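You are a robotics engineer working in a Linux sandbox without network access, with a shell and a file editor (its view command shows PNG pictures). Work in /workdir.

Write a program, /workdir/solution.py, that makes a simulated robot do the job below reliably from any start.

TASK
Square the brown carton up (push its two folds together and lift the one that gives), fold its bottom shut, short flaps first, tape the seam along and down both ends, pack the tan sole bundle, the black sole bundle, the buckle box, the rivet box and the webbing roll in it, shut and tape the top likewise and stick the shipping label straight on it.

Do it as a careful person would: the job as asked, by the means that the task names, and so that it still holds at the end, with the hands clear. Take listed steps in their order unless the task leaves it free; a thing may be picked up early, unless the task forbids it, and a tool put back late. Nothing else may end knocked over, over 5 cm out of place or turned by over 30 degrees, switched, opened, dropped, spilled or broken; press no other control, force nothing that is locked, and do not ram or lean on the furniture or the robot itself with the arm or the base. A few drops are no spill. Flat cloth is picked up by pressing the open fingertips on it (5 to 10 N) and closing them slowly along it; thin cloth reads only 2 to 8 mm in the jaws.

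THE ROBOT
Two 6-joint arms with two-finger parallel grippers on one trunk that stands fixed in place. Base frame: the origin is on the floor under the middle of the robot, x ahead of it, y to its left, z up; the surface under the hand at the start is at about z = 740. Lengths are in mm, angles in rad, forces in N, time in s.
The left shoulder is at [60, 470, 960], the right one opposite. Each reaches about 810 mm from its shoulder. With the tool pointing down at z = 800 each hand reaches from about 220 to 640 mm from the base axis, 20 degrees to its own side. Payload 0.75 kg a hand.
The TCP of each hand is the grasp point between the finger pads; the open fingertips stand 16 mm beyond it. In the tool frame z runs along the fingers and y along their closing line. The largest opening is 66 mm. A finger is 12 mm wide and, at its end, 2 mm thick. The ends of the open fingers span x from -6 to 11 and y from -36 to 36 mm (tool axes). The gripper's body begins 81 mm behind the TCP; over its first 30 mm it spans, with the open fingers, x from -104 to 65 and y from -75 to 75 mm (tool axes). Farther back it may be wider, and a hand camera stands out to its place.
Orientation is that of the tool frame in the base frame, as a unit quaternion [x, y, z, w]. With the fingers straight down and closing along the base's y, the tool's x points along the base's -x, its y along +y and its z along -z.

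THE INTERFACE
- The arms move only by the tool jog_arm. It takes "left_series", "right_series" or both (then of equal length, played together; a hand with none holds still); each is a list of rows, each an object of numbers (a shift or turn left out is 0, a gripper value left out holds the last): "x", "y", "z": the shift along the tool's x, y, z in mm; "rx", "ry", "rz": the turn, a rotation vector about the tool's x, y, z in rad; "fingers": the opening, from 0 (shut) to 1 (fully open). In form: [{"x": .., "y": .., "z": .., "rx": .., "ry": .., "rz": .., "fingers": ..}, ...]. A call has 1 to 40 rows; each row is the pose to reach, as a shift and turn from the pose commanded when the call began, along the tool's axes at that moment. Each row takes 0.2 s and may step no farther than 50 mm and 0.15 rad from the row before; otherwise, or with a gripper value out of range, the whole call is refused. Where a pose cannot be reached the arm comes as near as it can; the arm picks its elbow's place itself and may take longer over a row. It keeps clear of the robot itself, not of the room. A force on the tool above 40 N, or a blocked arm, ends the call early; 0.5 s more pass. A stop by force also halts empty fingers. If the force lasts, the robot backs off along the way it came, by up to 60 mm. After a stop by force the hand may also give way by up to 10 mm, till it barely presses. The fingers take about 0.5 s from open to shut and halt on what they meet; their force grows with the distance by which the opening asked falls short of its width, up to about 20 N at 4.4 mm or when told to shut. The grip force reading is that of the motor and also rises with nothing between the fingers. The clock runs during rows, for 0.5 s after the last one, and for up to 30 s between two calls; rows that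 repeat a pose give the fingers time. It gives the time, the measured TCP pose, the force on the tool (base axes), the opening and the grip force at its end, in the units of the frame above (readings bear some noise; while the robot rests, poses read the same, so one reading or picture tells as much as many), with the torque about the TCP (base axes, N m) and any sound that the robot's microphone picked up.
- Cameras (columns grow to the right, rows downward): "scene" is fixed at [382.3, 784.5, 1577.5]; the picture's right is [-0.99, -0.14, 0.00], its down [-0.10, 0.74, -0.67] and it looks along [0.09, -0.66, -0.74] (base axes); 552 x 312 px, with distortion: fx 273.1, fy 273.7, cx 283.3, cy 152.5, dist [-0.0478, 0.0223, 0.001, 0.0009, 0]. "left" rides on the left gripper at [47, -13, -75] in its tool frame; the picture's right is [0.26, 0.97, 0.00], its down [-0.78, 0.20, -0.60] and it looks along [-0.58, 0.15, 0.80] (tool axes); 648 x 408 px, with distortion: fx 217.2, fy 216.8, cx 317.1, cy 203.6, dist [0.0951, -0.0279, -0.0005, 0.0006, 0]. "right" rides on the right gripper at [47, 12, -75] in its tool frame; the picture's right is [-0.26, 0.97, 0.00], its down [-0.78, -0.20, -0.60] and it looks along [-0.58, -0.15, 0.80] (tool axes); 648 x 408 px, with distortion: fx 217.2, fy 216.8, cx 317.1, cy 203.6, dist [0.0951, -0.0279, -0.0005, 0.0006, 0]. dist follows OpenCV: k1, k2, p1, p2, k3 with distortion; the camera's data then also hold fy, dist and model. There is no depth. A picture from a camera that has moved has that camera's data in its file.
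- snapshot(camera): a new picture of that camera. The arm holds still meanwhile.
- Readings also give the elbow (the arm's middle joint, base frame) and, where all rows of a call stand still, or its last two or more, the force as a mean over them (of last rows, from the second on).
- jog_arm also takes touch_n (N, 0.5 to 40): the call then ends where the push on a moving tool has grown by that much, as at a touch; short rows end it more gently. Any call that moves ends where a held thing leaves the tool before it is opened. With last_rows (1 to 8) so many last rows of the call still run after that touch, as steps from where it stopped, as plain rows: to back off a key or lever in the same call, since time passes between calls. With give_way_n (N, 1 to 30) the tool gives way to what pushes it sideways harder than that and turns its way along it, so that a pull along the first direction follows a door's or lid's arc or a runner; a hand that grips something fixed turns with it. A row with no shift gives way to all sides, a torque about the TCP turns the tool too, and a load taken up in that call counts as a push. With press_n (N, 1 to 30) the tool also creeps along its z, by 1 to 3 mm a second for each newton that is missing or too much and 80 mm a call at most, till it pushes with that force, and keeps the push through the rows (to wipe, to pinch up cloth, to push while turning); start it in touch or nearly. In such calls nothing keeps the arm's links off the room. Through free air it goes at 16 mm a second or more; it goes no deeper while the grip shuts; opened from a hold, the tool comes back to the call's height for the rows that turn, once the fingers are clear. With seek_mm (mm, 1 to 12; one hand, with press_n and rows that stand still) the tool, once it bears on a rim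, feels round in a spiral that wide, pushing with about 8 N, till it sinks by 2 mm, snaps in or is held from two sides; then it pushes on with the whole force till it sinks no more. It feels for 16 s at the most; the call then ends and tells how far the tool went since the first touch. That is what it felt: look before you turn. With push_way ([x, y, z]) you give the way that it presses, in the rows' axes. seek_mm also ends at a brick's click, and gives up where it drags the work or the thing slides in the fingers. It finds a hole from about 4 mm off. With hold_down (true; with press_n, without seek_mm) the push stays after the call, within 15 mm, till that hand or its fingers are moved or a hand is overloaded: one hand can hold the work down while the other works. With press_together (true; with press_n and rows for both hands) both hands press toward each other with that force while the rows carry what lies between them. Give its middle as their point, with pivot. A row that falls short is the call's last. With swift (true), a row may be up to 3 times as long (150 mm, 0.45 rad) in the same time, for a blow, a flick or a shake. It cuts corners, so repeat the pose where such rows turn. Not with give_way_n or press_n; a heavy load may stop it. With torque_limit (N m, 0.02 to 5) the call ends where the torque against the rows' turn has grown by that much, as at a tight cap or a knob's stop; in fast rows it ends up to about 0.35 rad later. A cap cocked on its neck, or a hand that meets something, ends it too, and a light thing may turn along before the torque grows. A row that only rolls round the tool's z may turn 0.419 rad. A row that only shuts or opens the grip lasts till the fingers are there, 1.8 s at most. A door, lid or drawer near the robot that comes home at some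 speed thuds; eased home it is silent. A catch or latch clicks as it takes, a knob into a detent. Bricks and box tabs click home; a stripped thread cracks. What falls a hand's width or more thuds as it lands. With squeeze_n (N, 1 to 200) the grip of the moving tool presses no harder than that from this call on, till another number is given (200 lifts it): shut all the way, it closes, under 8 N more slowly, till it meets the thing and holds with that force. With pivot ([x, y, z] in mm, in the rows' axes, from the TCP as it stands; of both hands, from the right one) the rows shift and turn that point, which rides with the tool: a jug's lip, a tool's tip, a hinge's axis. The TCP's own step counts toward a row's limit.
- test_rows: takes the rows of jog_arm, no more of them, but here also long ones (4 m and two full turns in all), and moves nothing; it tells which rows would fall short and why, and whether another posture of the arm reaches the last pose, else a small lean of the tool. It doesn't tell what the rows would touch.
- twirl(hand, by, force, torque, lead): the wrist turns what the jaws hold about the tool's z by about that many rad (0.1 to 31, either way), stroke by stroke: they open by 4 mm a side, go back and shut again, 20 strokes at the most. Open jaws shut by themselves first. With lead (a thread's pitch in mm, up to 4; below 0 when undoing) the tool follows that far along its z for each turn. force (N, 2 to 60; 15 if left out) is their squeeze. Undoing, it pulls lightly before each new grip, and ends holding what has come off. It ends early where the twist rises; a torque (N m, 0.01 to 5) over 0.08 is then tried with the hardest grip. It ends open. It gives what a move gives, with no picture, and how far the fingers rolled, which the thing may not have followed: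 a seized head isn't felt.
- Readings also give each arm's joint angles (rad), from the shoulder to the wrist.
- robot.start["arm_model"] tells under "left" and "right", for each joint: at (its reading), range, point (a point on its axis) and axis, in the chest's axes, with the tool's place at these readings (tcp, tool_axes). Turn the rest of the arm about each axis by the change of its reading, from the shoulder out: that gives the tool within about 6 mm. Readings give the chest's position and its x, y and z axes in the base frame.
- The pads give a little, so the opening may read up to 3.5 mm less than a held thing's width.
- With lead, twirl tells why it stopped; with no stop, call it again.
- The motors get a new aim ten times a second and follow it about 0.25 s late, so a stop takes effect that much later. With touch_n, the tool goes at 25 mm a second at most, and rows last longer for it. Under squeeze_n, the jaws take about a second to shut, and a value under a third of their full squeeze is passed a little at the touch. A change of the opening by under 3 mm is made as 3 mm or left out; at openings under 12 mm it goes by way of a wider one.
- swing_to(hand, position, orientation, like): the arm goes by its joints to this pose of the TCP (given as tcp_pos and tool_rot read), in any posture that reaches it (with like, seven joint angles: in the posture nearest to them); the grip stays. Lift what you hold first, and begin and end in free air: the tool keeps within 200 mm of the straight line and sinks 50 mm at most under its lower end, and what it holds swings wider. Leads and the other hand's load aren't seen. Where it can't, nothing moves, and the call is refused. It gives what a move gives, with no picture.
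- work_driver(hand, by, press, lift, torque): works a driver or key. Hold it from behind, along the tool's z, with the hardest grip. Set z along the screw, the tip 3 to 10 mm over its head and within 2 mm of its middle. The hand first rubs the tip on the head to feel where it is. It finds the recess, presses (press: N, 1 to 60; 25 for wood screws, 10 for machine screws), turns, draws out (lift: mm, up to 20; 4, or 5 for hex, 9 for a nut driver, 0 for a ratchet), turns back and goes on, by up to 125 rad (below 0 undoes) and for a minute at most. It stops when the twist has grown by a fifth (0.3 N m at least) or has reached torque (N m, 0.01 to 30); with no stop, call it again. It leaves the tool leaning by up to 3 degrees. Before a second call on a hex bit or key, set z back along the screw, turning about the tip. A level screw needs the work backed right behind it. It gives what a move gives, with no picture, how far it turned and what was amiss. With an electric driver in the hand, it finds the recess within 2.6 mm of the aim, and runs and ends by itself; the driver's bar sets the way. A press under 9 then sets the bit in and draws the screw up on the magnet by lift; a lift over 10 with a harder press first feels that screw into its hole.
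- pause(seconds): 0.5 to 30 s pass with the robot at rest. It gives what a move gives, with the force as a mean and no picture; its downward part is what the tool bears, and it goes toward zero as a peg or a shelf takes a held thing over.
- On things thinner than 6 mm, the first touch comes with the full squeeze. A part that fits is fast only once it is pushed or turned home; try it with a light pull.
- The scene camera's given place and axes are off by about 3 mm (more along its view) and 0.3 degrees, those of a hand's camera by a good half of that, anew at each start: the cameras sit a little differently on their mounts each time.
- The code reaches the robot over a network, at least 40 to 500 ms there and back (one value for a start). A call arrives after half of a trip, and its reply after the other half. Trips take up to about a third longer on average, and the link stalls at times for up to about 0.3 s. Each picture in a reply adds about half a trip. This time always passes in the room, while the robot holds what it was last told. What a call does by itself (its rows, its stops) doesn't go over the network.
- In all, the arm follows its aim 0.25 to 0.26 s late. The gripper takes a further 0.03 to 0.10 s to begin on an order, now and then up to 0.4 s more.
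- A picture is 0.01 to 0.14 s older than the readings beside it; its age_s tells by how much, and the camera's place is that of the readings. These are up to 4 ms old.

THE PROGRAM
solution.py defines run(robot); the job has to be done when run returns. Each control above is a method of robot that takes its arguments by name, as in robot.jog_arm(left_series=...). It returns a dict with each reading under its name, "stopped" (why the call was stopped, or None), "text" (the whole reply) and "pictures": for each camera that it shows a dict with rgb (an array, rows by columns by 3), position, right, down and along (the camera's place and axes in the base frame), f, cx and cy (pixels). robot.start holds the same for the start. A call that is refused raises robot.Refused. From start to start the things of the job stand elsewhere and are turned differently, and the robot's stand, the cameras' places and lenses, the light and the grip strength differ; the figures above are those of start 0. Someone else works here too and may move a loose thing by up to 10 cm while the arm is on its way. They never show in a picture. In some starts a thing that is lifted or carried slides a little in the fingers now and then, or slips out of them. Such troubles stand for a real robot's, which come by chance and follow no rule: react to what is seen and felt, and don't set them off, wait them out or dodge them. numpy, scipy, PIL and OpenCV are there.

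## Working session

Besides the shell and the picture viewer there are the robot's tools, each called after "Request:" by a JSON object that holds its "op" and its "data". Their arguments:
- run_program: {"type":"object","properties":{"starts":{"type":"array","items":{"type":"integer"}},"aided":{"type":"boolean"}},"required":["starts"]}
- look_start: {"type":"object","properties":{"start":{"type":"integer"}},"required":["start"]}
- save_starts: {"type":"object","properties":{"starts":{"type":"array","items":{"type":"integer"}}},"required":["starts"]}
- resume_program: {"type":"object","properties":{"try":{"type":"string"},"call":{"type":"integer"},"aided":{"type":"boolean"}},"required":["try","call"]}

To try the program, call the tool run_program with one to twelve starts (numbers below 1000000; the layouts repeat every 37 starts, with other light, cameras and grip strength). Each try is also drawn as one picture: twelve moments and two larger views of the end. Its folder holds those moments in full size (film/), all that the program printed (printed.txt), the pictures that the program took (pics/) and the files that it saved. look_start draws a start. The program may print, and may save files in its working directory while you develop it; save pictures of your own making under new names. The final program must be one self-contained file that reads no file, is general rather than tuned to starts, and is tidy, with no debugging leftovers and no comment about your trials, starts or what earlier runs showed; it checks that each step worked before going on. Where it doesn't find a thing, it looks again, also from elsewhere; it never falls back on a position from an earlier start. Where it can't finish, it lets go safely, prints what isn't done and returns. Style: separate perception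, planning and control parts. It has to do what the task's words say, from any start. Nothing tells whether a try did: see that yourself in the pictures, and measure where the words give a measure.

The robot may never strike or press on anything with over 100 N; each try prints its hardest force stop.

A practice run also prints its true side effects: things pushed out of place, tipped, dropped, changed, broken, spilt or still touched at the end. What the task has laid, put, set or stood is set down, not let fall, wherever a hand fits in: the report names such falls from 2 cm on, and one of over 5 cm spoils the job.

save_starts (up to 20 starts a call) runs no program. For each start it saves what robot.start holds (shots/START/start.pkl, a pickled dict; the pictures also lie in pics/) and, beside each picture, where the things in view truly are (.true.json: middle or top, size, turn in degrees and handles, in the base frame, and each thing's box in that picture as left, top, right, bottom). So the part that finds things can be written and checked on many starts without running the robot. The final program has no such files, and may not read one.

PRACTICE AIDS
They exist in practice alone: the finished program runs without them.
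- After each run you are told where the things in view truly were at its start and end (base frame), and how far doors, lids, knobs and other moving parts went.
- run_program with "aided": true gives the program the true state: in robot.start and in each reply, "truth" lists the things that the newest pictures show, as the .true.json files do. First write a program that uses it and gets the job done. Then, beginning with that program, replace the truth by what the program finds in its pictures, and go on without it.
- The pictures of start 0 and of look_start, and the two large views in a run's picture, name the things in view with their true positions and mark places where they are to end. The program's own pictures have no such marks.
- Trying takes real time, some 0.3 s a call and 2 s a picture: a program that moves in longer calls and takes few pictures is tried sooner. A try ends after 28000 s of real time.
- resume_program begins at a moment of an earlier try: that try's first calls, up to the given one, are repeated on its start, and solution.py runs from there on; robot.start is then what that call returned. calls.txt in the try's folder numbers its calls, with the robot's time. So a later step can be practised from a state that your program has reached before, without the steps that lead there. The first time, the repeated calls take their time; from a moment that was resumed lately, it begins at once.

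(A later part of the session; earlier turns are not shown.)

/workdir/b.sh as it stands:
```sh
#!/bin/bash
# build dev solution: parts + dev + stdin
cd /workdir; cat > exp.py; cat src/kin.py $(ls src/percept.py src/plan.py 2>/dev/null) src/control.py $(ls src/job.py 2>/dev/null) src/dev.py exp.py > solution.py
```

View /workdir/runs/091_start324/film.png

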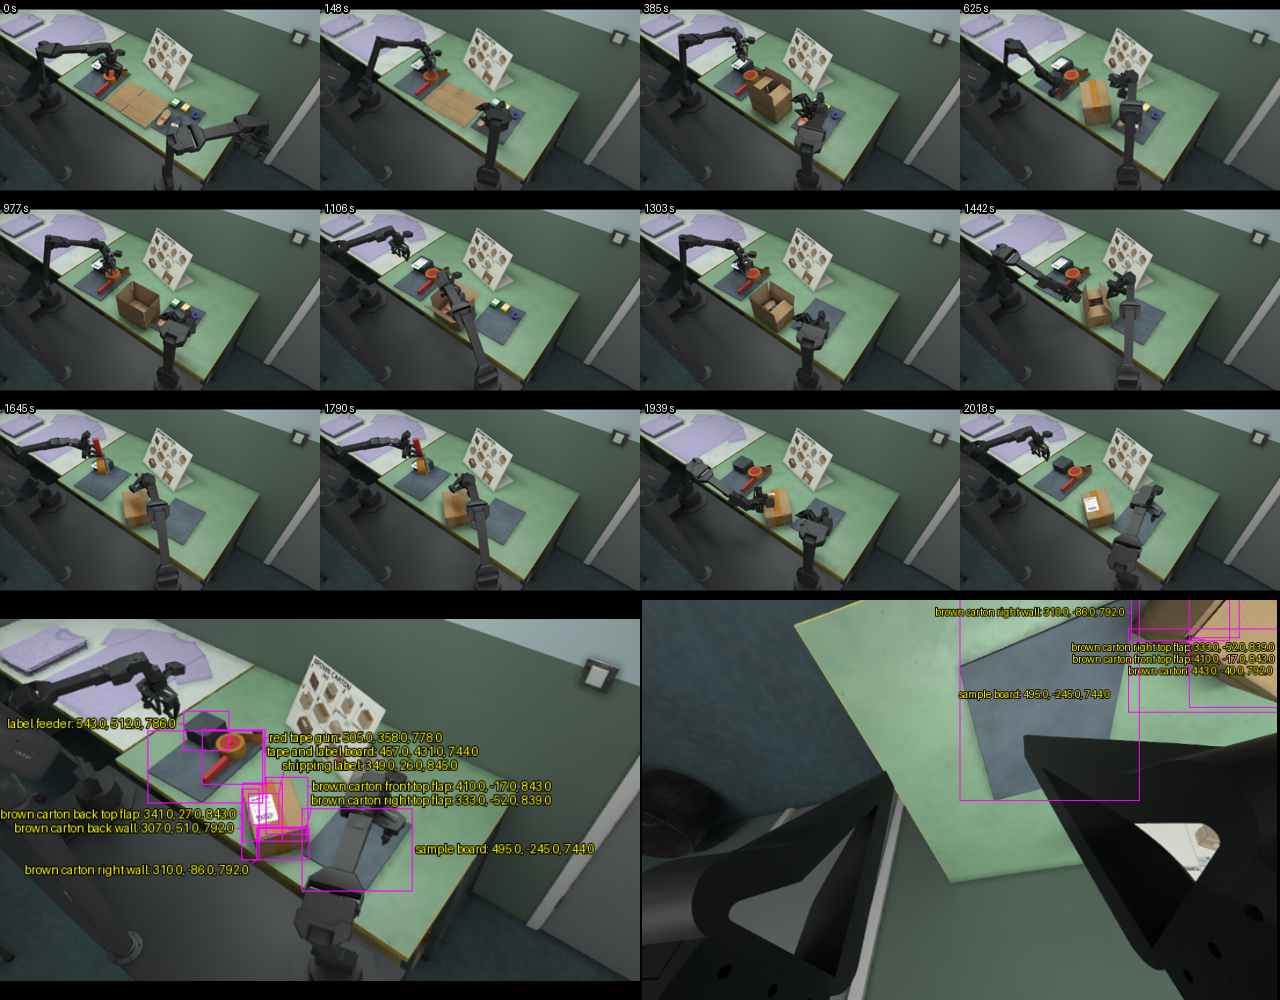

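```bash
cd /workdir && ls runs/091_start324/pics/*.png | xargs -n1 basename | tr '\n' ' ' | fold -w 230 | tail -8; cat src/dev.py | sed -n 1,208p | cut -c1-200 | head -120
```

```text
g 279_right.png 280_scene.png 296_left.png 297_scene.png 321_left.png 322_right.png 323_scene.png 329_left.png 330_right.png 331_scene.png 340_left.png 341_right.png 342_scene.png 345_left.png 347_left.png 356_right.png 358_right.
png 360_right.png 361_scene.png 414_left.png 415_right.png 416_scene.png 419_left.png 421_left.png 430_right.png 436_right.png 437_scene.png 487_left.png 488_right.png 489_scene.png 492_left.png 494_left.png 503_right.png 507_righ
t.png 508_scene.png 559_left.png 560_right.png 561_scene.png 566_left.png 567_right.png 568_scene.png 580_left.png 581_right.png 582_scene.png 587_right.png 588_scene.png 600_left.png 601_right.png 602_scene.png 609_left.png 610_r
ight.png 611_scene.png 620_left.png 621_right.png 622_scene.png 626_right.png 628_right.png 631_right.png 633_right.png 643_right.png 644_scene.png 651_right.png 656_right.png 658_right.png 669_right.png 670_scene.png 677_right.pn
g 681_right.png 683_right.png 694_right.png 695_scene.png 702_right.png 706_right.png 708_right.png 720_right.png 721_scene.png 728_right.png 732_right.png 734_right.png 744_right.png 745_scene.png 752_right.png 755_left.png 756_r
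ight.png 757_scene.png 763_left.png 764_right.png 765_scene.png 777_left.png 778_right.png 779_scene.png 782_left.png 783_scene.png 801_left.png 802_right.png 803_scene.png 807_right.png 808_scene.png 826_left.png 827_right.png 82
8_scene.png 830_right.png 831_scene.png 848_left.png 849_scene.png 872_left.png 873_right.png 874_scene.png 880_left.png 881_right.png 882_scene.png 891_left.png 892_right.png 893_scene.png 896_left.png 898_left.png 906_right.png 
911_right.png 912_scene.png 963_left.png 964_right.png 965_scene.png 968_left.png 970_left.png 980_right.png 985_right.png 986_scene.png 

import pickle, os, sys, time, traceback
from copy import deepcopy
np.set_printoptions(precision=1, suppress=True, linewidth=250)
RESUME, MOCK, AID, UNTIL, main = None, False, False, 99, None
T0 = time.time()
def log(*a):
    line = f'{spy.n:4d} {spy.t:4.0f}s {(time.time() - T0) / 60:4.1f}m ' + ' '.join(map(str, a))
    if MOCK == 2: print(line)
    open('log.txt', 'a').write(line + '\n')
def say(*a):
    log(*a)
    if MOCK != 2: print(spy.n, *a)
class Spy:
    """dev proxy: counts calls, logs replies and state"""
    def __init__(s, robot):
        s.r = robot; s.Refused = robot.Refused; s.start = robot.start; s.n = 0; s.t = 0; s.truth = {}; s.log = []; s.rig = None; s.now = {}; s.tag = ''; s.shear = 2.0; s.inhand = {}
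    def see(s, r, name):
        s.now = {t['name']: t for t in r.get('truth', [])}; s.t = r.get('t', s.t)
        held = [{'gun': 'red tape gun', 'label': 'shipping label'}.get(a.holds, a.holds) for a in s.rig.arms.values()] if s.rig else []
        for n, t in s.now.items():
            if n in s.truth and n not in held and not n.startswith('brown') and 'centre' in t and not (s.rig.bench and n in s.rig.bench.packed):
                d = np.subtract(t['centre'], s.truth[n]['centre'])
                if np.linalg.norm(d) > 4: log('   MOVED', n, d, t['centre'], t['yaw'], t['tilt'])
        for h, a in s.rig.arms.items() if s.rig and 'left_joint angles' in r else ():
            t = s.now.get({'gun': 'red tape gun'}.get(a.holds, a.holds))
            if not a.holds: s.inhand.pop(h, None)
            elif t:
                U = inv(forward(h, np.delete(r[h + '_joint angles'], 2) + a.offset)); p = place(U, t['centre'])
                if h not in s.inhand or np.linalg.norm(p - s.inhand[h]) > 5 and not a.push.any(): log('   INHAND', a.holds, (p - place(a.held, (-141, 50, 0) if a.holds == 'gun' else (0, 0, GOODS[a.hol
        s.truth.update(s.now)
        if MOCK: return
        pics = r.get('pictures', {})
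        for c, p in pics.items(): cv2.imwrite(f'p{s.n:03d}_{c}.png', np.ascontiguousarray(p['rgb'][:, :, ::-1]))
        e = {k: v for k, v in r.items() if k != 'pictures'}
        e['cams'] = {c: {k: v for k, v in p.items() if k != 'rgb'} for c, p in pics.items()}
        s.log.append(dict(n=s.n, name=name, tag=s.tag, reply=e, state=state() if s.rig and (pics or name != 'snapshot') else None))
        extra = [l for l in r.get('text', '').split('\n') if not l.startswith(('t:', 'left_', 'right_', 'chest', 'left joints', 'right joints', 'taken'))]
        extra = [l for l in extra if l and not (l.startswith('stops so far') and not r['stopped'])]
        if extra and name != 'start': log('   !!', ' / '.join(extra)[:230])
    def __getattr__(s, name):
        def call(**kw):
            r = getattr(s.r, name)(**kw); s.n += 1; s.see(r, name); return r
        return call
def plain(c): return (type(c).__name__, c.x, c.y, c.yaw, c.shear, c.legs, dict(c.flaps))
def unplain(p): return globals()[p[0]](*p[1:])
def state():
    b = g.bench and dict(g.bench.__dict__, views=None, seen_at=None, carton=plain(g.bench.carton), last_seen=plain(g.bench.last_seen))
    return deepcopy(dict(bench=b, arms={h: a.__dict__ for h, a in g.arms.items()}, eyes={k: v for k, v in g.eyes.__dict__.items() if k != 'arms'}, stands=STANDS))
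def restore(g, st):
    for h, d in st['arms'].items(): g.arms[h].__dict__.update(deepcopy(d))
    g.eyes.__dict__.update(st['eyes']); STANDS.update(st['stands'])
    if st['bench']:
        g.bench = object.__new__(Bench); g.bench.taken = {}; g.bench.__dict__.update(deepcopy(st['bench']), carton=unplain(st['bench']['carton']), last_seen=unplain(st['bench']['last_seen']))
def mark(name):
    if not MOCK: pickle.dump(dict(n=spy.n, state=state(), truth=spy.truth, step=spy.step), open(f'mark_{name}.pkl', 'wb')); pickle.dump(spy.log, open('log.pkl', 'wb'))
def show(*sides, tag=''):
    log(tag, *[f'{h[0]} tip{tip_of(a.pose).round().astype(int)} lag{a.lag.round().astype(int)} F{a.force.round().astype(int)} w{a.width:.0f}' for h in sides for a in [g.arms[h]]])
def ang(T=None):
    for n, t in (spy.now if T is None else T).items():
        if n.endswith(('left wall', 'right wall')): return t['now']
        if n.endswith('back wall'): return 180 - t['now']
    return -1
def tcarton(T=None):
    """true carton frame from truth entries"""
    T = spy.now if T is None else T
    a = ang(T)
    if a < 0: a = spy.shear
    spy.shear = a
    fl = {(n.split()[3], n.split()[2]): t['now'] for n, t in T.items() if n.endswith('flap')}
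    pl = carton_plates(a, fl); A, B, U, V = [], [], [], []
    ys = dict(front=(0, 1, 0), left=(0, -cos(a), sin(a)), back=(0, -1, 0), right=(0, cos(a), -sin(a)))
    for n, t in T.items():
        w = n.split()
        if n == 'brown carton': A.append(pl['front'].mean(0)); B.append(t['centre'])
        elif n.endswith('wall') and w[0] == 'brown': A.append(pl[w[2]].mean(0)); B.append(t['centre']); U.append((-1, 0, 0)); V.append(t['axis'])
        elif n.endswith('flap'): A.append(pl[w[3], w[2]].mean(0)); B.append(t['centre']); U.append(vec(*ys[w[2]]) * (1 if w[3] == 'bottom' else -1)); V.append(t['axis'])
    if len(A) < 2: return None
    A, B = np.array(A), np.array(B, float)
    M = (B - B.mean(0)).T @ (A - A.mean(0)) + 3000 * np.array(V).T @ np.array(U)
    u, _, vt = np.linalg.svd(M); Rm = u @ np.diag([1, 1, np.linalg.det(u @ vt)]) @ vt
    return frame(Rm, B.mean(0) - Rm @ A.mean(0))
def tbox(T=None):
    """carton from truth"""
    C = tcarton(T)
    if C is None: return None
    a = spy.shear; m = place(C, tube_middle(a)); up = 'bottom' if C[2, 0] < 0 else 'top'
    if abs(C[2, 0]) < 0.7: c = Tube(*C[:2, 3], heading(C), a); c.tilt = np.degrees(np.arccos(min(1, C[2, 2]))); c.up = C[2, 3] - 740; return c
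    fl = {n.split()[2]: t['now'] for n, t in spy.truth.items() if n.endswith(up + ' flap')}
    yaw = np.degrees(np.arctan2(C[1, 1], C[0, 1])); fl = {**dict.fromkeys(WALLS, 0.0), **fl}
    if up == 'top': fl = dict(fl, front=fl['back'], back=fl['front']); a = 180 - a
    if abs(wrap(yaw - 70)) > 90: yaw = wrap(yaw + 180); fl = dict(front=fl['back'], back=fl['front'], left=fl['right'], right=fl['left'])
    c = Carton(m[0], m[1], yaw, a, up == 'bottom', fl); c.tilt = np.degrees(np.arccos(min(1, abs(C[2, 0])))); c.up = m[2] - c.middle[2]; return c
def tell(c):
    if c is None: return '-'
    return (f"{'T' if isinstance(c, Tube) else 'L' if c.legs else 'U'} {c.x:.0f},{c.y:.0f} h{c.yaw:.1f} sh{c.shear:.0f} " + ('' if isinstance(c, Tube) else ' '.join(f'{k[0]}{c.flaps[k]:.0f}' for k in 
            + (f' tilt{c.tilt:.0f} up{c.up:.0f}' if hasattr(c, 'tilt') and (c.tilt > 1.5 or abs(c.up) > 2) else ''))
def tthing(n, T=None):
    t = (spy.truth if T is None else T).get({'gun': 'red tape gun', 'label': 'shipping label'}.get(n, n))
    if t is None: return None
    if n == 'gun': return level(*t['centre'][:2], t['yaw'], 778) @ shift(141, -50, 0)
    return level(*t['centre'][:2], t['yaw'] + 90, t['centre'][2] - (GOODS[n][2] / 2 if n in GOODS else 0))
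def off(n, A):
    B = tthing(n)
    if A is None or B is None: return 'none' if A is None else f'{A[:3, 3].round()} {heading(A):.0f}'
    at = (-141, 50, 0) if n == 'gun' else (0, 0, 0)
    return np.r_[place(A, at) - place(B, at), 0 if 'roll' in n else wrap(heading(A) - heading(B), 180)].round().astype(int).tolist()
def pg():
    """believed and true roller place in the rim frame"""
    L, b = g.arms['left'], g.bench.carton
    U = L.pose @ L.held; t = spy.now.get('red tape gun'); B = inv(b.rim) @ U
    s = f'   roller {B[:3,3].round()} lean {np.degrees(np.arctan2(-B[0,0],-B[2,0])):.0f} lag{(inv(b.rim)[:3,:3]@(U[:3,3]-(L.goal@L.held)[:3,3])).round()} F{(inv(b.rim)[:3,:3]@L.force).round()} w{L.wid
    c = tbox()
    if t and c:
        c0, h = (place(inv(c.rim), p) for p in (t['centre'], t['handles'][0])); d = h - c0; l = np.degrees(np.arctan2(d[0], d[2]) - np.arctan2(18, 93))
        s += f" TRUE {(c0-gun_at(0,0,l)[:3,:3]@(-141,50,0)).round()} lean {l:.0f} {tell(c)}"
    log(s)
def wrapped(name, before=None, after=None, owner=None):
    f = getattr(owner, name) if owner else globals()[name]
```

```bash
cd /workdir && ls runs/091_start324/pics/*.png | xargs -n1 basename | sort -n | tail -28 | tr '\n' ' '; python3 - <<'E'
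import cv2, numpy as np, glob, os
d='runs/091_start324/pics/'
ns=sorted((int(os.path.basename(f).split('_')[0]),f) for f in glob.glob(d+'*.png'))
def row(ks):
    r=[]
    for k in ks:
        f=[f for n,f in ns if n==k][0]; im=cv2.imread(f)
        if 'scene' in f: im=cv2.resize(im[60:260,150:450],(612,408),interpolation=cv2.INTER_CUBIC)[:,100:520]
        else: im=im[:,110:530]
        cv2.putText(im:=np.ascontiguousarray(im),str(k),(5,20),0,0.7,(0,255,255),2); r.append(im[:300])
    return np.hstack(r)
rows=[row(k) for k in ((414,415,416),(487,488,489),(559,560,561))]
cv2.imwrite('v/a.png',np.vstack(rows))
E
```

```text
963_left.png 964_right.png 965_scene.png 968_left.png 970_left.png 980_right.png 985_right.png 986_scene.png 1036_left.png 1037_right.png 1038_scene.png 1041_left.png 1043_left.png 1051_right.png 1056_right.png 1057_scene.png 1106_left.png 1107_right.png 1108_scene.png 1110_left.png 1127_right.png 1128_scene.png 1136_left.png 1137_right.png 1138_scene.png 1154_left.png 1155_right.png 1156_scene.png 
```

View /workdir/v/a.png

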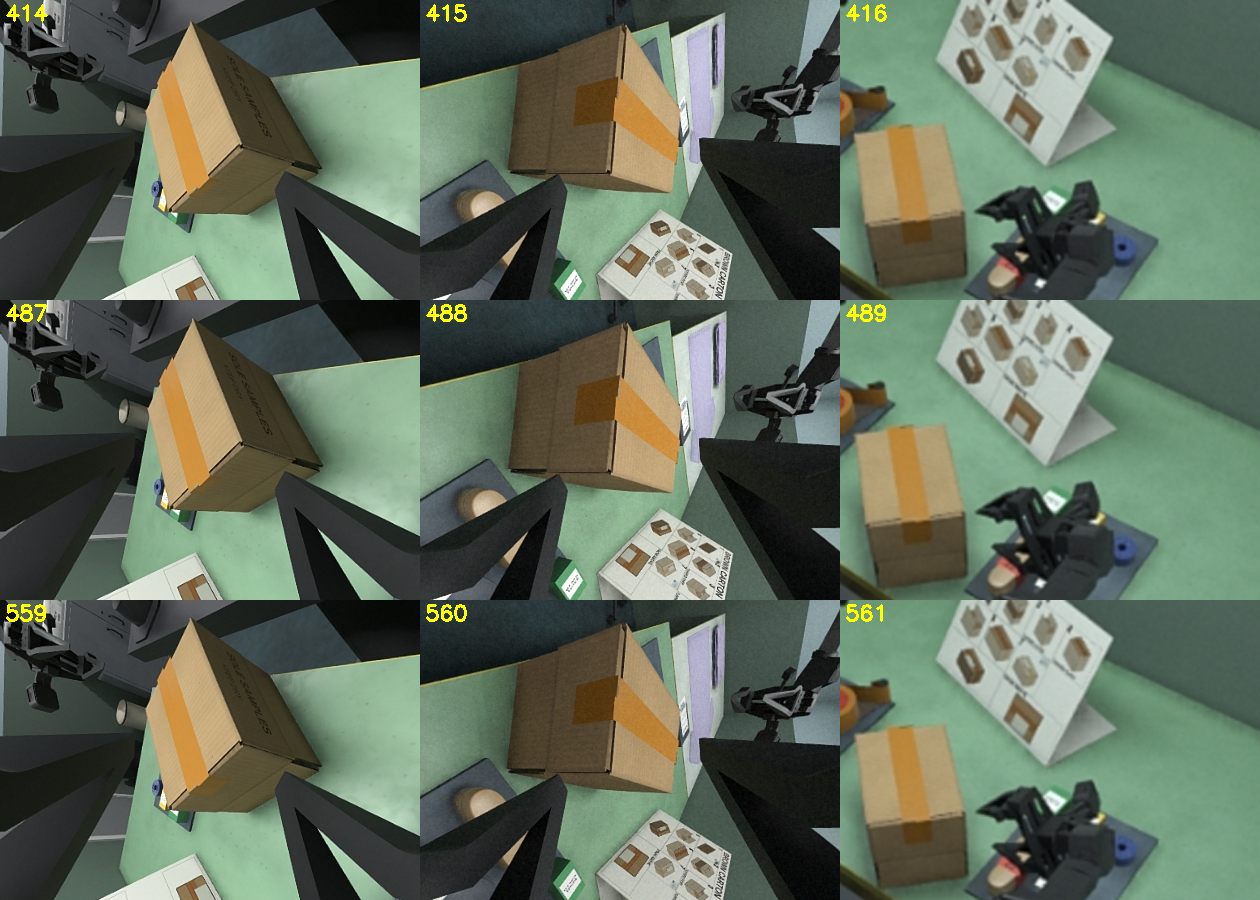

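```bash
cd /workdir && python3 - <<'E'
import cv2, numpy as np, glob, os
d='runs/091_start324/pics/'
ns=sorted((int(os.path.basename(f).split('_')[0]),f) for f in glob.glob(d+'*.png'))
def crop(k):
    f=[f for n,f in ns if n==k][0]; im=cv2.imread(f)
    im=cv2.resize(im[20:260,220:460],None,fx=1.7,fy=1.7,interpolation=cv2.INTER_CUBIC)
    cv2.putText(im,str(k),(5,20),0,0.7,(0,255,255),2); return im
cv2.imwrite('v/a.png',np.vstack([np.hstack([crop(k) for k in ks]) for ks in ((963,1036,1106),(964,1037,1107))]))
E
./b.sh <<'E'
AID=False
E
```

```text
(no output)
```

View /workdir/v/a.png

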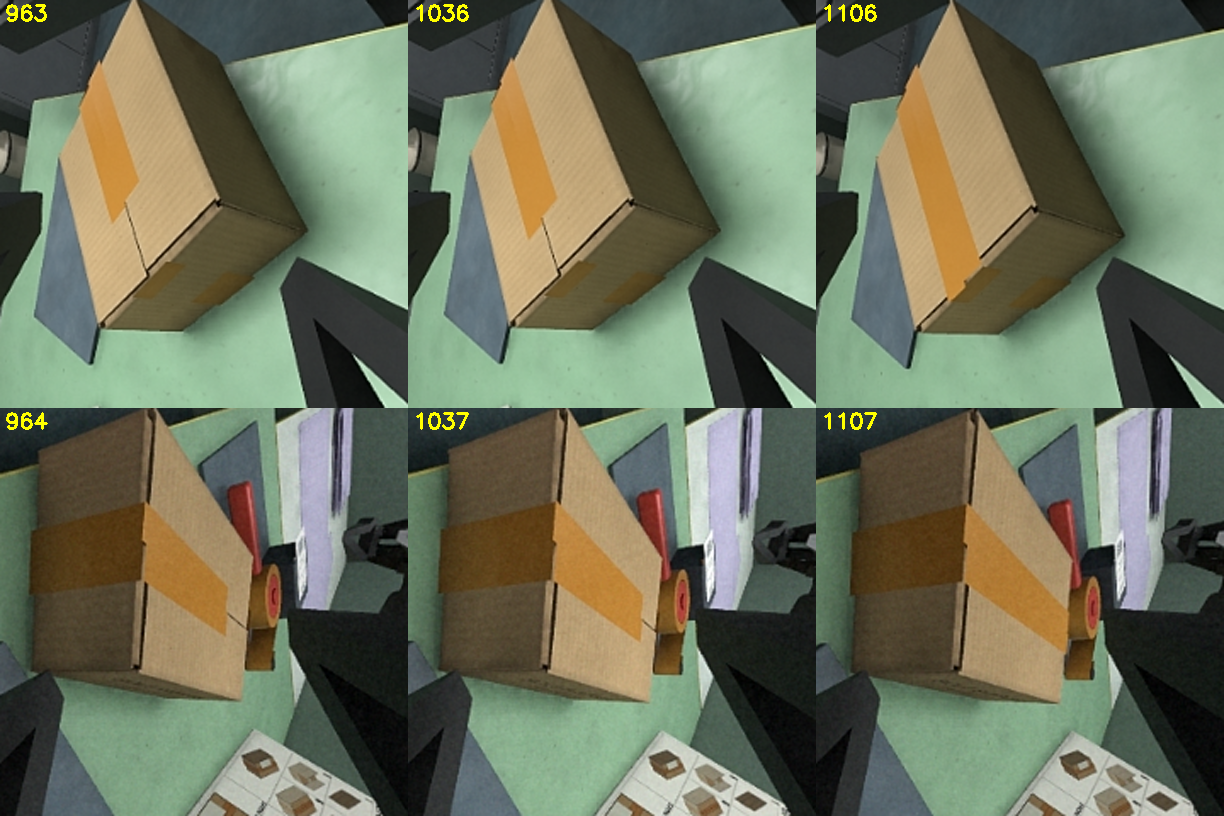

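Request:
{"op": "run_program", "data": {"starts": [324], "aided": true}}

```text
start 324: the program ran to its end; ended at 1342 s after 760 calls; force stops 0; side effects: none; picture: runs/092_start324/film.png
truly, at the start (base frame, mm): tan sole bundle middle [426.0, -172.0, 768.0], turned -84.0 degrees; brown carton inside top [395.0, 150.0, 823.0], turned -90.0 degrees; black sole bundle middle [431.0, -262.0, 768.0], turned -84.0 degrees; buckle box middle [581.0, -157.0, 767.0], turned -91.0 degrees; rivet box middle [585.0, -234.0, 765.0], turned -91.0 degrees; webbing roll middle [574.0, -318.0, 761.0], turned -87.0 degrees; shipping label middle [517.0, 510.0, 824.0], turned -86.0 degrees; brown carton left bottom flap middle [353.0, 180.0, 748.0], turned to 0.0 degrees (shut 90.0, open 0.0); brown carton front bottom flap middle [349.0, 150.0, 742.0], turned to 0.0 degrees (shut 90.0, open 0.0); brown carton left wall middle [440.0, 180.0, 748.0], turned to 2.0 degrees (shut 90.0, open 0.0); brown carton back bottom flap middle [349.0, -10.0, 751.0], turned to 0.0 degrees (shut 90.0, open 0.0); brown carton back wall middle [440.0, -10.0, 751.0], turned to 178.0 degrees (shut 90.0, open 0.0); brown carton left top flap middle [527.0, 180.0, 748.0], turned to 0.0 degrees (shut 90.0, open 0.0); brown carton front top flap middle [531.0, 150.0, 742.0], turned to 0.0 degrees (shut 90.0, open 0.0); brown carton back top flap middle [531.0, -10.0, 751.0], turned to 0.0 degrees (shut 90.0, open 0.0); red tape gun middle [455.0, 356.0, 778.0], turned 4.0 degrees
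truly, at the end (base frame, mm): brown carton middle [446.0, -32.0, 792.0], turned -128.0 degrees; shipping label middle [350.0, 41.0, 845.0], turned -39.0 degrees; red tape gun middle [476.0, 364.0, 778.0], turned 5.0 degrees; tape and label board middle [457.0, 431.0, 744.0], turned -86.0 degrees; label feeder middle [543.0, 512.0, 786.0], turned -86.0 degrees; sample board middle [495.0, -244.0, 744.0], turned -87.0 degrees; brown carton left top flap middle [426.0, 74.0, 839.0], turned to 90.0 degrees (shut 90.0, open 0.0); brown carton back top flap middle [349.0, 44.0, 843.0], turned to 90.2 degrees (shut 90.0, open 0.0); brown carton left wall middle [451.0, 106.0, 792.0], turned to 89.9 degrees (shut 90.0, open 0.0); brown carton right top flap middle [338.0, -38.0, 839.0], turned to 90.0 degrees (shut 90.0, open 0.0); brown carton right wall middle [312.0, -70.0, 792.0], turned to 89.9 degrees (shut 90.0, open 0.0); brown carton back wall middle [317.0, 69.0, 792.0], turned to 90.1 degrees (shut 90.0, open 0.0); brown carton front top flap middle [414.0, -7.0, 843.0], turned to 90.3 degrees (shut 90.0, open 0.0)
truly, parts that move: brown carton left bottom flap turns from 90 (shut) to 0 (open) degrees: 0 at the start, 0 to 133.1 on the way, 89.7 at the end; brown carton front bottom flap turns from 90 (shut) to 0 (open) degrees: 0 at the start, -1.2 to 90.3 on the way, 90 at the end; brown carton left wall turns from 90 (shut) to 0 (open) degrees: 2 at the start, 2 to 135 on the way, 89.9 at the end; brown carton back bottom flap turns from 90 (shut) to 0 (open) degrees: 0 at the start, -5.9 to 90.3 on the way, 90 at the end; brown carton back wall turns from 90 (shut) to 0 (open) degrees: 178 at the start, 45 to 178 on the way, 90.1 at the end; brown carton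 left top flap turns from 90 (shut) to 0 (open) degrees: 0 at the start, 0 to 135.2 on the way, 90 at the end; brown carton front top flap turns from 90 (shut) to 0 (open) degrees: 0 at the start, -72.5 to 90.3 on the way, 90.3 at the end; brown carton back top flap turns from 90 (shut) to 0 (open) degrees: 0 at the start, -74.8 to 90.3 on the way, 90.2 at the end
758 finished
```

```bash
cd /workdir && grep -n -i "gun\|roller\|snap\|rip" runs/092_start324/log.txt | cut -c1-210 | head -90
```

```text
4:  28   48s  0.8m   refine gun [3, 2, 0, 1] from [3, 1, 0, -1]
11:  32   56s  1.1m   cal gun[1, 1, 0, 1] label[-1, 0, 0, 0] buckl[0, -7, 0, 18] rivet[2, -1, 0, 0] webbi[2, 0, 0, 0] tan s[3, -2, 0, 0] black[2, -1, 0, 0] flat [441.1 150.4] 0.1 TRUE T 440,150 h0.0 sh2  edge 2
25: 100  165s  3.2m    grip left [ 0.   0.6 -0.8] [  0. -54.  57.] [ 0.  -0.8 -0.6] ease 0.38
28: 111  186s  3.4m    grip l tip[356 -12 890] lag[-1 -3  3] F[-2  3  2] w3
29: 115  197s  3.6m    grip l tip[464  74 966] lag[2 0 3] F[ 1 -1  1] w30
36: 129  218s  4.0m    grip l tip[306 125 973] lag[ 0 -3  2] F[0 1 3] w2
38: 139  239s  4.5m    grip l tip[305 124 972] lag[-1 -4  1] F[0 1 0] w18
44: 156  266s  4.8m    grip r tip[305   8 973] lag[1 1 2] F[-2 -5  0] w2
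46: 165  286s  5.3m    grip r tip[305   9 973] lag[0 2 2] F[-2 -4  0] w18
53: 179  310s  5.6m    grip r tip[307  -4 968] lag[2 3 1] F[-2 -2  0] w2
56: 196  345s  6.3m    grip l tip[473 141 967] lag[ 1 -2  0] F[-1  3  2] w3
58: 205  360s  6.7m    grip r tip[291  -3 959] lag[-1 -1  1] F[ 0  0 -1] w22
60: 210  369s  6.8m    grip l tip[475  31 954] lag[1 0 1] F[-2  1  1] w22
71: 236  403s  7.4m > pick_up left gun
72: 239  413s  7.5m   refine gun [1, 1, 0, 1] from [1, 1, 0, 1]
73: 241  414s  7.5m   refine gun [2, -1, 0, 0] from [1, 1, 0, 1]
76: 245  419s  7.6m    grip l tip[425 336 764] lag[-2  1 -2] F[-3  0  4] w22
77: 246  428s  7.7m    INHAND gun [ 1. -2. -2.] tilt 85 w 21.8
79: 249  432s  7.8m    gun [ 6. -0.  2.] TRUE 1 2
83: 261  456s  8.3m    roller [-126.   -3.  -44.] lean -0 lag[-0.  2. -1.] F[-6. -7. -3.] w21.8 TRUE [-125.    3.  -43.] lean -1 L 386,18 h50.7 sh90 f90 l90 b90 r90
84: 262  458s  8.3m    !! heard: rip
85: 262  458s  8.3m    roller [-111.   -7.  -41.] lean -1 lag[15. -2.  2.] F[-11.  -7.  -2.] w22.6 TRUE [-125.   -1.  -45.] lean 4 L 386,18 h50.7 sh90 f90 l90 b90 r90
86: 263  459s  8.4m    !! heard: rip
87: 263  459s  8.4m    roller [-108.   -9.  -18.] lean -1 lag[17. -4.  2.] F[-7.  0. -8.] w22.9 TRUE [-124.   -4.  -22.] lean 4 L 386,18 h50.7 sh90 f90 l90 b90 r90
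88: 264  461s  8.4m    !! heard: rip
89: 264  461s  8.4m    roller [-108.  -11.    4.] lean -1 lag[18. -6.  2.] F[-2.  1. -6.] w22.9 TRUE [-124.   -4.    1.] lean 4 L 386,18 h50.7 sh90 f90 l90 b90 r90
90: 265  463s  8.4m    roller [-101.   -7.   17.] lean 3 lag[11. -2. -1.] F[-5. -6. -1.] w21.8 TRUE [-104.    0.   16.] lean 4 L 386,18 h50.7 sh90 f90 l90 b90 r90
91: 266  464s  8.5m    roller [-97.  -3.  19.] lean 5 lag[-1.  2.  0.] F[-5. -7. -2.] w21.8 TRUE [-98.   3.  16.] lean 5 L 386,18 h50.7 sh90 f90 l90 b90 r90
92: 267  466s  8.5m    !! heard: rip
93: 267  466s  8.5m    roller [-97.  -3.  18.] lean 6 lag[-1.  2.  3.] F[-3. -6.  5.] w21.8 TRUE [-99.   3.  15.] lean 6 L 386,18 h50.7 sh90 f90 l90 b90 r90
94: 268  468s  8.5m    !! heard: rip
95: 268  468s  8.5m    roller [-81.   1.  19.] lean 7 lag[-11.   6.   4.] F[-4. -4.  7.] w21.8 TRUE [-84.   8.  16.] lean 7 L 386,18 h50.7 sh90 f90 l90 b90 r90
96: 275  485s  8.9m    !! heard: rip, rip, rip, rip
97: 275  485s  8.9m    roller [86. -1. 15.] lean 35 lag[-4.  4.  0.] F[-2.  4.  2.] w21.8 TRUE [83.  3. 15.] lean 35 L 385,19 h50.7 sh90 f90 l90 b90 r90
98: 276  488s  9.0m    !! heard: rip
99: 276  488s  9.0m    roller [107.   0.  11.] lean 59 lag[-1.  5. -4.] F[-2.  2.  1.] w21.8 TRUE [101.   3.  16.] lean 61 L 385,19 h50.7 sh90 f90 l90 b90 r90
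100: 277  492s  9.1m    roller [123.  -1.   4.] lean 73 lag[ 3.  4. -7.] F[-2.  4. -2.] w21.8 TRUE [119.   3.   8.] lean 73 L 385,19 h50.7 sh90 f90 l90 b90 r90
101: 278  494s  9.1m    roller [133.  -5.  -6.] lean 77 lag[-0.  0.  6.] F[-0.  0. -2.] w21.8 TRUE [130.   1.  -4.] lean 77 L 385,19 h50.7 sh90 f90 l90 b90 r90
102: 279  495s  9.1m    roller [130.  -5. -11.] lean 77 lag[4. 0. 1.] F[ 5. -5. -6.] w21.8 TRUE [127.   1. -10.] lean 77 L 385,19 h50.7 sh90 f90 l90 b90 r90
103: 280  496s  9.2m    !! heard: rip
104: 280  496s  9.2m    roller [123.  -2. -13.] lean 76 lag[-3.  3. -1.] F[10. -2. -6.] w22.3 TRUE [127.  -2. -22.] lean 72 L 384,19 h51.5 sh90 f90 l90 b90 r90
105: 281  498s  9.2m    !! heard: rip
106: 281  498s  9.2m    roller [123.  -2. -33.] lean 76 lag[-2.  3.  3.] F[ 8. -0. -1.] w22.3 TRUE [126.  -3. -41.] lean 72 L 384,19 h51.5 sh90 f90 l90 b90 r90
107: 282  499s  9.2m    roller [123.  -2. -39.] lean 76 lag[-3.  3.  1.] F[ 8.  1. -2.] w22.3 TRUE [127.  -2. -50.] lean 72 L 384,19 h51.5 sh90 f90 l90 b90 r90
108: 283  502s  9.3m    roller [115.  -2. -37.] lean 51 lag[-11.   3.   4.] F[ 4. -5. -6.] w22.6 TRUE [127.  -1. -47.] lean 45 L 384,19 h51.5 sh90 f90 l90 b90 r90
109: 284  504s  9.3m    !! heard: snap
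110: 284  504s  9.3m    roller [114.  -4. -38.] lean 43 lag[-11.   1.   4.] F[ 6. -5. -3.] w22.6 TRUE [128.  -2. -46.] lean 38 L 384,19 h51.5 sh90 f90 l90 b90 r90
111: 285  506s  9.4m    roller [156.  -2. -37.] lean 42 lag[-2.  3.  4.] F[-2.  5. -4.] w22.6 TRUE [172.  -1. -46.] lean 36 L 384,19 h51.5 sh90 f90 l90 b90 r90
112: 286  508s  9.4m    INHAND gun [5. 0. 1.] tilt 91 w 22.6
114: 295  527s  9.8m    grip l tip[432 339 769] lag[5 3 3] F[ 3 -1 -4] w46
130: 325  590s 10.9m    grip right [ 0.   0.4 -0.9] [ 0. -7. 59.] [ 0.  -0.9 -0.4] ease 1.00
133: 335  610s 11.2m    grip r tip[297  -8 888] lag[0 2 1] F[-2 -4  0] w3
134: 339  614s 11.2m    grip r tip[275  12 887] lag[0 1 2] F[-1  0  1] w30
152: 385  684s 12.6m    grip r tip[ 427 -187  776] lag[-1  0 -1] F[-1 -1  2] w40
159: 397  698s 12.9m    grip r tip[355  62 778] lag[ 3 -3 -1] F[ 0 -2  1] w53
166: 411  715s 13.2m    grip r tip[ 443 -263  773] lag[-1 -1 -1] F[0 2 4] w36
173: 423  730s 13.6m    grip r tip[364 -42 779] lag[-1 -2  3] F[-2 -2  1] w50
187: 446  759s 14.1m    grip r tip[ 582 -157  770] lag[-1  0 -2] F[-2 -2  1] w47
194: 456  772s 14.5m    grip r tip[394  14 778] lag[1 1 1] F[0 2 2] w61
201: 468  787s 14.8m    grip r tip[ 598 -235  766] lag[ 1  0 -2] F[0 0 5] w41
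208: 479  802s 15.1m    grip r tip[327  12 770] lag[-1  0 -3] F[0 1 1] w55
215: 495  820s 15.4m    grip r tip[ 577 -319  761] lag[0 0 0] F[ 0 -1  3] w53
221: 507  836s 15.8m    grip r tip[373  12 794] lag[-1 -1 -2] F[0 1 2] w66
237: 545  902s 17.2m    grip l tip[278  78 892] lag[ 1 -1  0] F[-1  2  0] w3
239: 554  922s 18.1m    grip l tip[278  77 893] lag[ 1 -2  0] F[0 0 0] w19
245: 569  947s 18.6m    grip r tip[270 -41 893] lag[-1  1  0] F[-1 -4  1] w3
247: 577  966s 19.5m    grip r tip[270 -39 893] lag[0 3 0] F[-1  0  1] w19
254: 592  991s 19.9m    grip r tip[269 -56 890] lag[1 1 1] F[-3 -5  0] w3
257: 608 1017s 21.0m    grip l tip[450  78 889] lag[ 1 -4  0] F[-3  1 -1] w3
259: 617 1032s 21.8m    grip r tip[295   6 881] lag[2 2 1] F[ 1  0 -3] w22
261: 622 1041s 22.1m    grip l tip[474  34 874] lag[ 1  0 -1] F[-3  1  1] w23
272: 649 1084s 23.2m > pick_up left gun
273: 652 1093s 23.3m   refine gun [1, 0, 0, 0] from [-9, -4, 0, 0]
274: 654 1095s 23.3m   refine gun [2, -1, 0, 0] from [1, 0, 0, 0]
277: 659 1100s 23.4m    grip l tip[436 339 765] lag[-2  0 -1] F[-4  1  3] w22
278: 660 1109s 23.6m    INHAND gun [ 1. -2.  0.] tilt 86 w 21.8
280: 663 1114s 23.7m    gun [6. 0. 2.] TRUE 1 4
284: 675 1136s 24.6m    roller [-126.   -3.  -44.] lean -0 lag[-0. -1. -1.] F[-5. -6. -6.] w21.8 TRUE [-125.   -3.  -44.] lean -0 U 384,24 h48.2 sh90 f90 l90 b90 r90
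285: 676 1138s 24.7m    !! heard: rip
286: 676 1138s 24.7m    roller [-110.   -4.  -43.] lean -1 lag[15. -2. -0.] F[-9. -4. -4.] w22.6 TRUE [-127.   -4.  -48.] lean 4 U 384,24 h48.2 sh90 f90 l90 b90 r90
287: 677 1139s 24.7m    !! heard: rip
288: 677 1139s 24.7m    roller [-108.   -5.  -20.] lean -1 lag[18. -3.  0.] F[-5. -1. -7.] w22.9 TRUE [-125.   -6.  -24.] lean 4 U 384,24 h48.2 sh90 f90 l90 b90 r90
289: 678 1140s 24.8m    !! heard: rip
290: 678 1140s 24.8m    roller [-106.   -8.    7.] lean -2 lag[19. -6.  5.] F[-3. -1. -6.] w22.9 TRUE [-125.   -8.    1.] lean 4 U 384,24 h48.2 sh90 f90 l90 b90 r90
291: 679 1143s 24.9m    roller [-103.   -3.   17.] lean 3 lag[ 9. -1. -1.] F[-5. -7. -4.] w21.8 TRUE [-106.   -4.   15.] lean 4 U 384,24 h48.2 sh90 f90 l90 b90 r90
292: 680 1144s 25.0m    roller [-95.  -1.  17.] lean 4 lag[ 1.  1. -2.] F[-4. -7. -4.] w21.8 TRUE [-99.  -1.  15.] lean 6 U 384,24 h48.2 sh90 f90 l90 b90 r90
293: 681 1146s 25.1m    !! heard: rip
294: 681 1146s 25.1m    roller [-96.  -2.  17.] lean 5 lag[-0.  0.  3.] F[-1. -1.  5.] w21.8 TRUE [-98.  -2.  15.] lean 6 U 384,24 h48.2 sh90 f90 l90 b90 r90
295: 682 1147s 25.2m    !! heard: rip
296: 682 1147s 25.2m    roller [-75.   1.  17.] lean 6 lag[-5.  3.  2.] F[-4. -5.  4.] w21.8 TRUE [-76.   1.  15.] lean 6 U 384,24 h48.2 sh90 f90 l90 b90 r90
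```

```bash
cd /workdir; grep -n "def gun_in_hand" -A32 src/percept.py
```

```text
512:def gun_in_hand(views, T):
513-    """The pose of the held gun, which may have slid or twisted between the fingers, or None if it is not near T."""
514-    def slid(start, p):
515-        return T @ shift(start[0] + p[0] - 175, 0, p[1]) @ ry(start[1] + p[2]) @ shift(175)
516-
517-    def model(start, p):
518-        gun = slid(start, p)
519-        roll = [block(gun @ shift(-107, 60) @ rz(turn), (-53.5, -9.4, -24), (53.5, 9.4, 24)) for turn in range(0, 180, 20)]
520-        return [('orange', roll), looks_of('gun', gun)[1]]
521-
522-    fits = [(start, *fit(views, partial(model, start), np.zeros(3), vec(5, 3, 5), (16, 10, 6, 3, 3)))
523-            for start in product((0, 12, -12, 24, 36), (0, 7, -7))]
524-    start, p, tally = max(fits, key=lambda found: found[2][..., 1].sum())
525-    looked, agreed = tally.sum(axis=(0, 1))
526-    return slid(start, p) if agreed >= max(10, 0.27 * looked) else None
527-
528-
529-def search_things(views, names, bench, middle):
530-    """The poses of those of the named things that show within reach of a place."""
531-    views = [view.without(bench.carton.solids()) for view in views]
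532-    found = search_goods(views, names, middle, bench.things(*names))
533-    if 'gun' in names:
534-        found['gun'] = search_gun(views, middle)
535-    if 'label' in names:
536-        found['label'] = search_label(views, bench.boards['left'])
537-    found = {name: refine(views, name, bench.grounded(name, T)) for name, T in found.items() if T is not None}
538-    return {name: T for name, T in found.items() if T is not None}
539-
540-
541-class Eyes:
542-    """Makes views out of pictures, allowing for the errors of the arms and the cameras.
543-
544-    Each camera's errors begin with its mount's shift and turn; a hand's go on with its arm's joints and stand."""
```

```bash
cd /workdir && ls runs/092_start324/p2[34]* runs/092_start324/p6[56]* | xargs -n1 basename | tr '\n' ' '; cat runs/091_start324/pics/430_right.json | head -c 900; echo; python3 - <<'E'
import cv2, numpy as np, glob, os
def im(f,t):
    i=cv2.imread(f)[0:330,110:530].copy(); cv2.putText(i,t,(5,20),0,0.7,(0,255,255),2); return i
u=lambda k: im(f'runs/091_start324/pics/{k}_right.png',f'u{k}')
d=[im(f,'d'+os.path.basename(f)[1:4]) for f in ('runs/092_start324/p249_right.png','runs/092_start324/p663_right.png') if os.path.exists(f)]
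print(len(d))
L=[u(356),u(430),u(906),u(980)]+d
while len(L)<6: L.append(L[0]*0)
cv2.imwrite('v/a.png',np.vstack([np.hstack(L[:3]),np.hstack(L[3:6])]))
E
```

```text
p234_left.png p235_right.png p236_scene.png p239_left.png p241_left.png p249_right.png p652_left.png p654_left.png p663_right.png p668_right.png p669_scene.png {"position": [250.8, 43.3, 1121.3], "right": [0.2949, 0.1248, 0.9474], "down": [0.6609, -0.7427, -0.1079], "along": [0.6901, 0.6579, -0.3015], "f": 217.2, "cx": 317.1, "cy": 203.6, "fy": 216.8, "dist": [0.0951, -0.0279, -0.0005, 0.0006, 0], "model": "radial", "age_s": 0.035}
2
```

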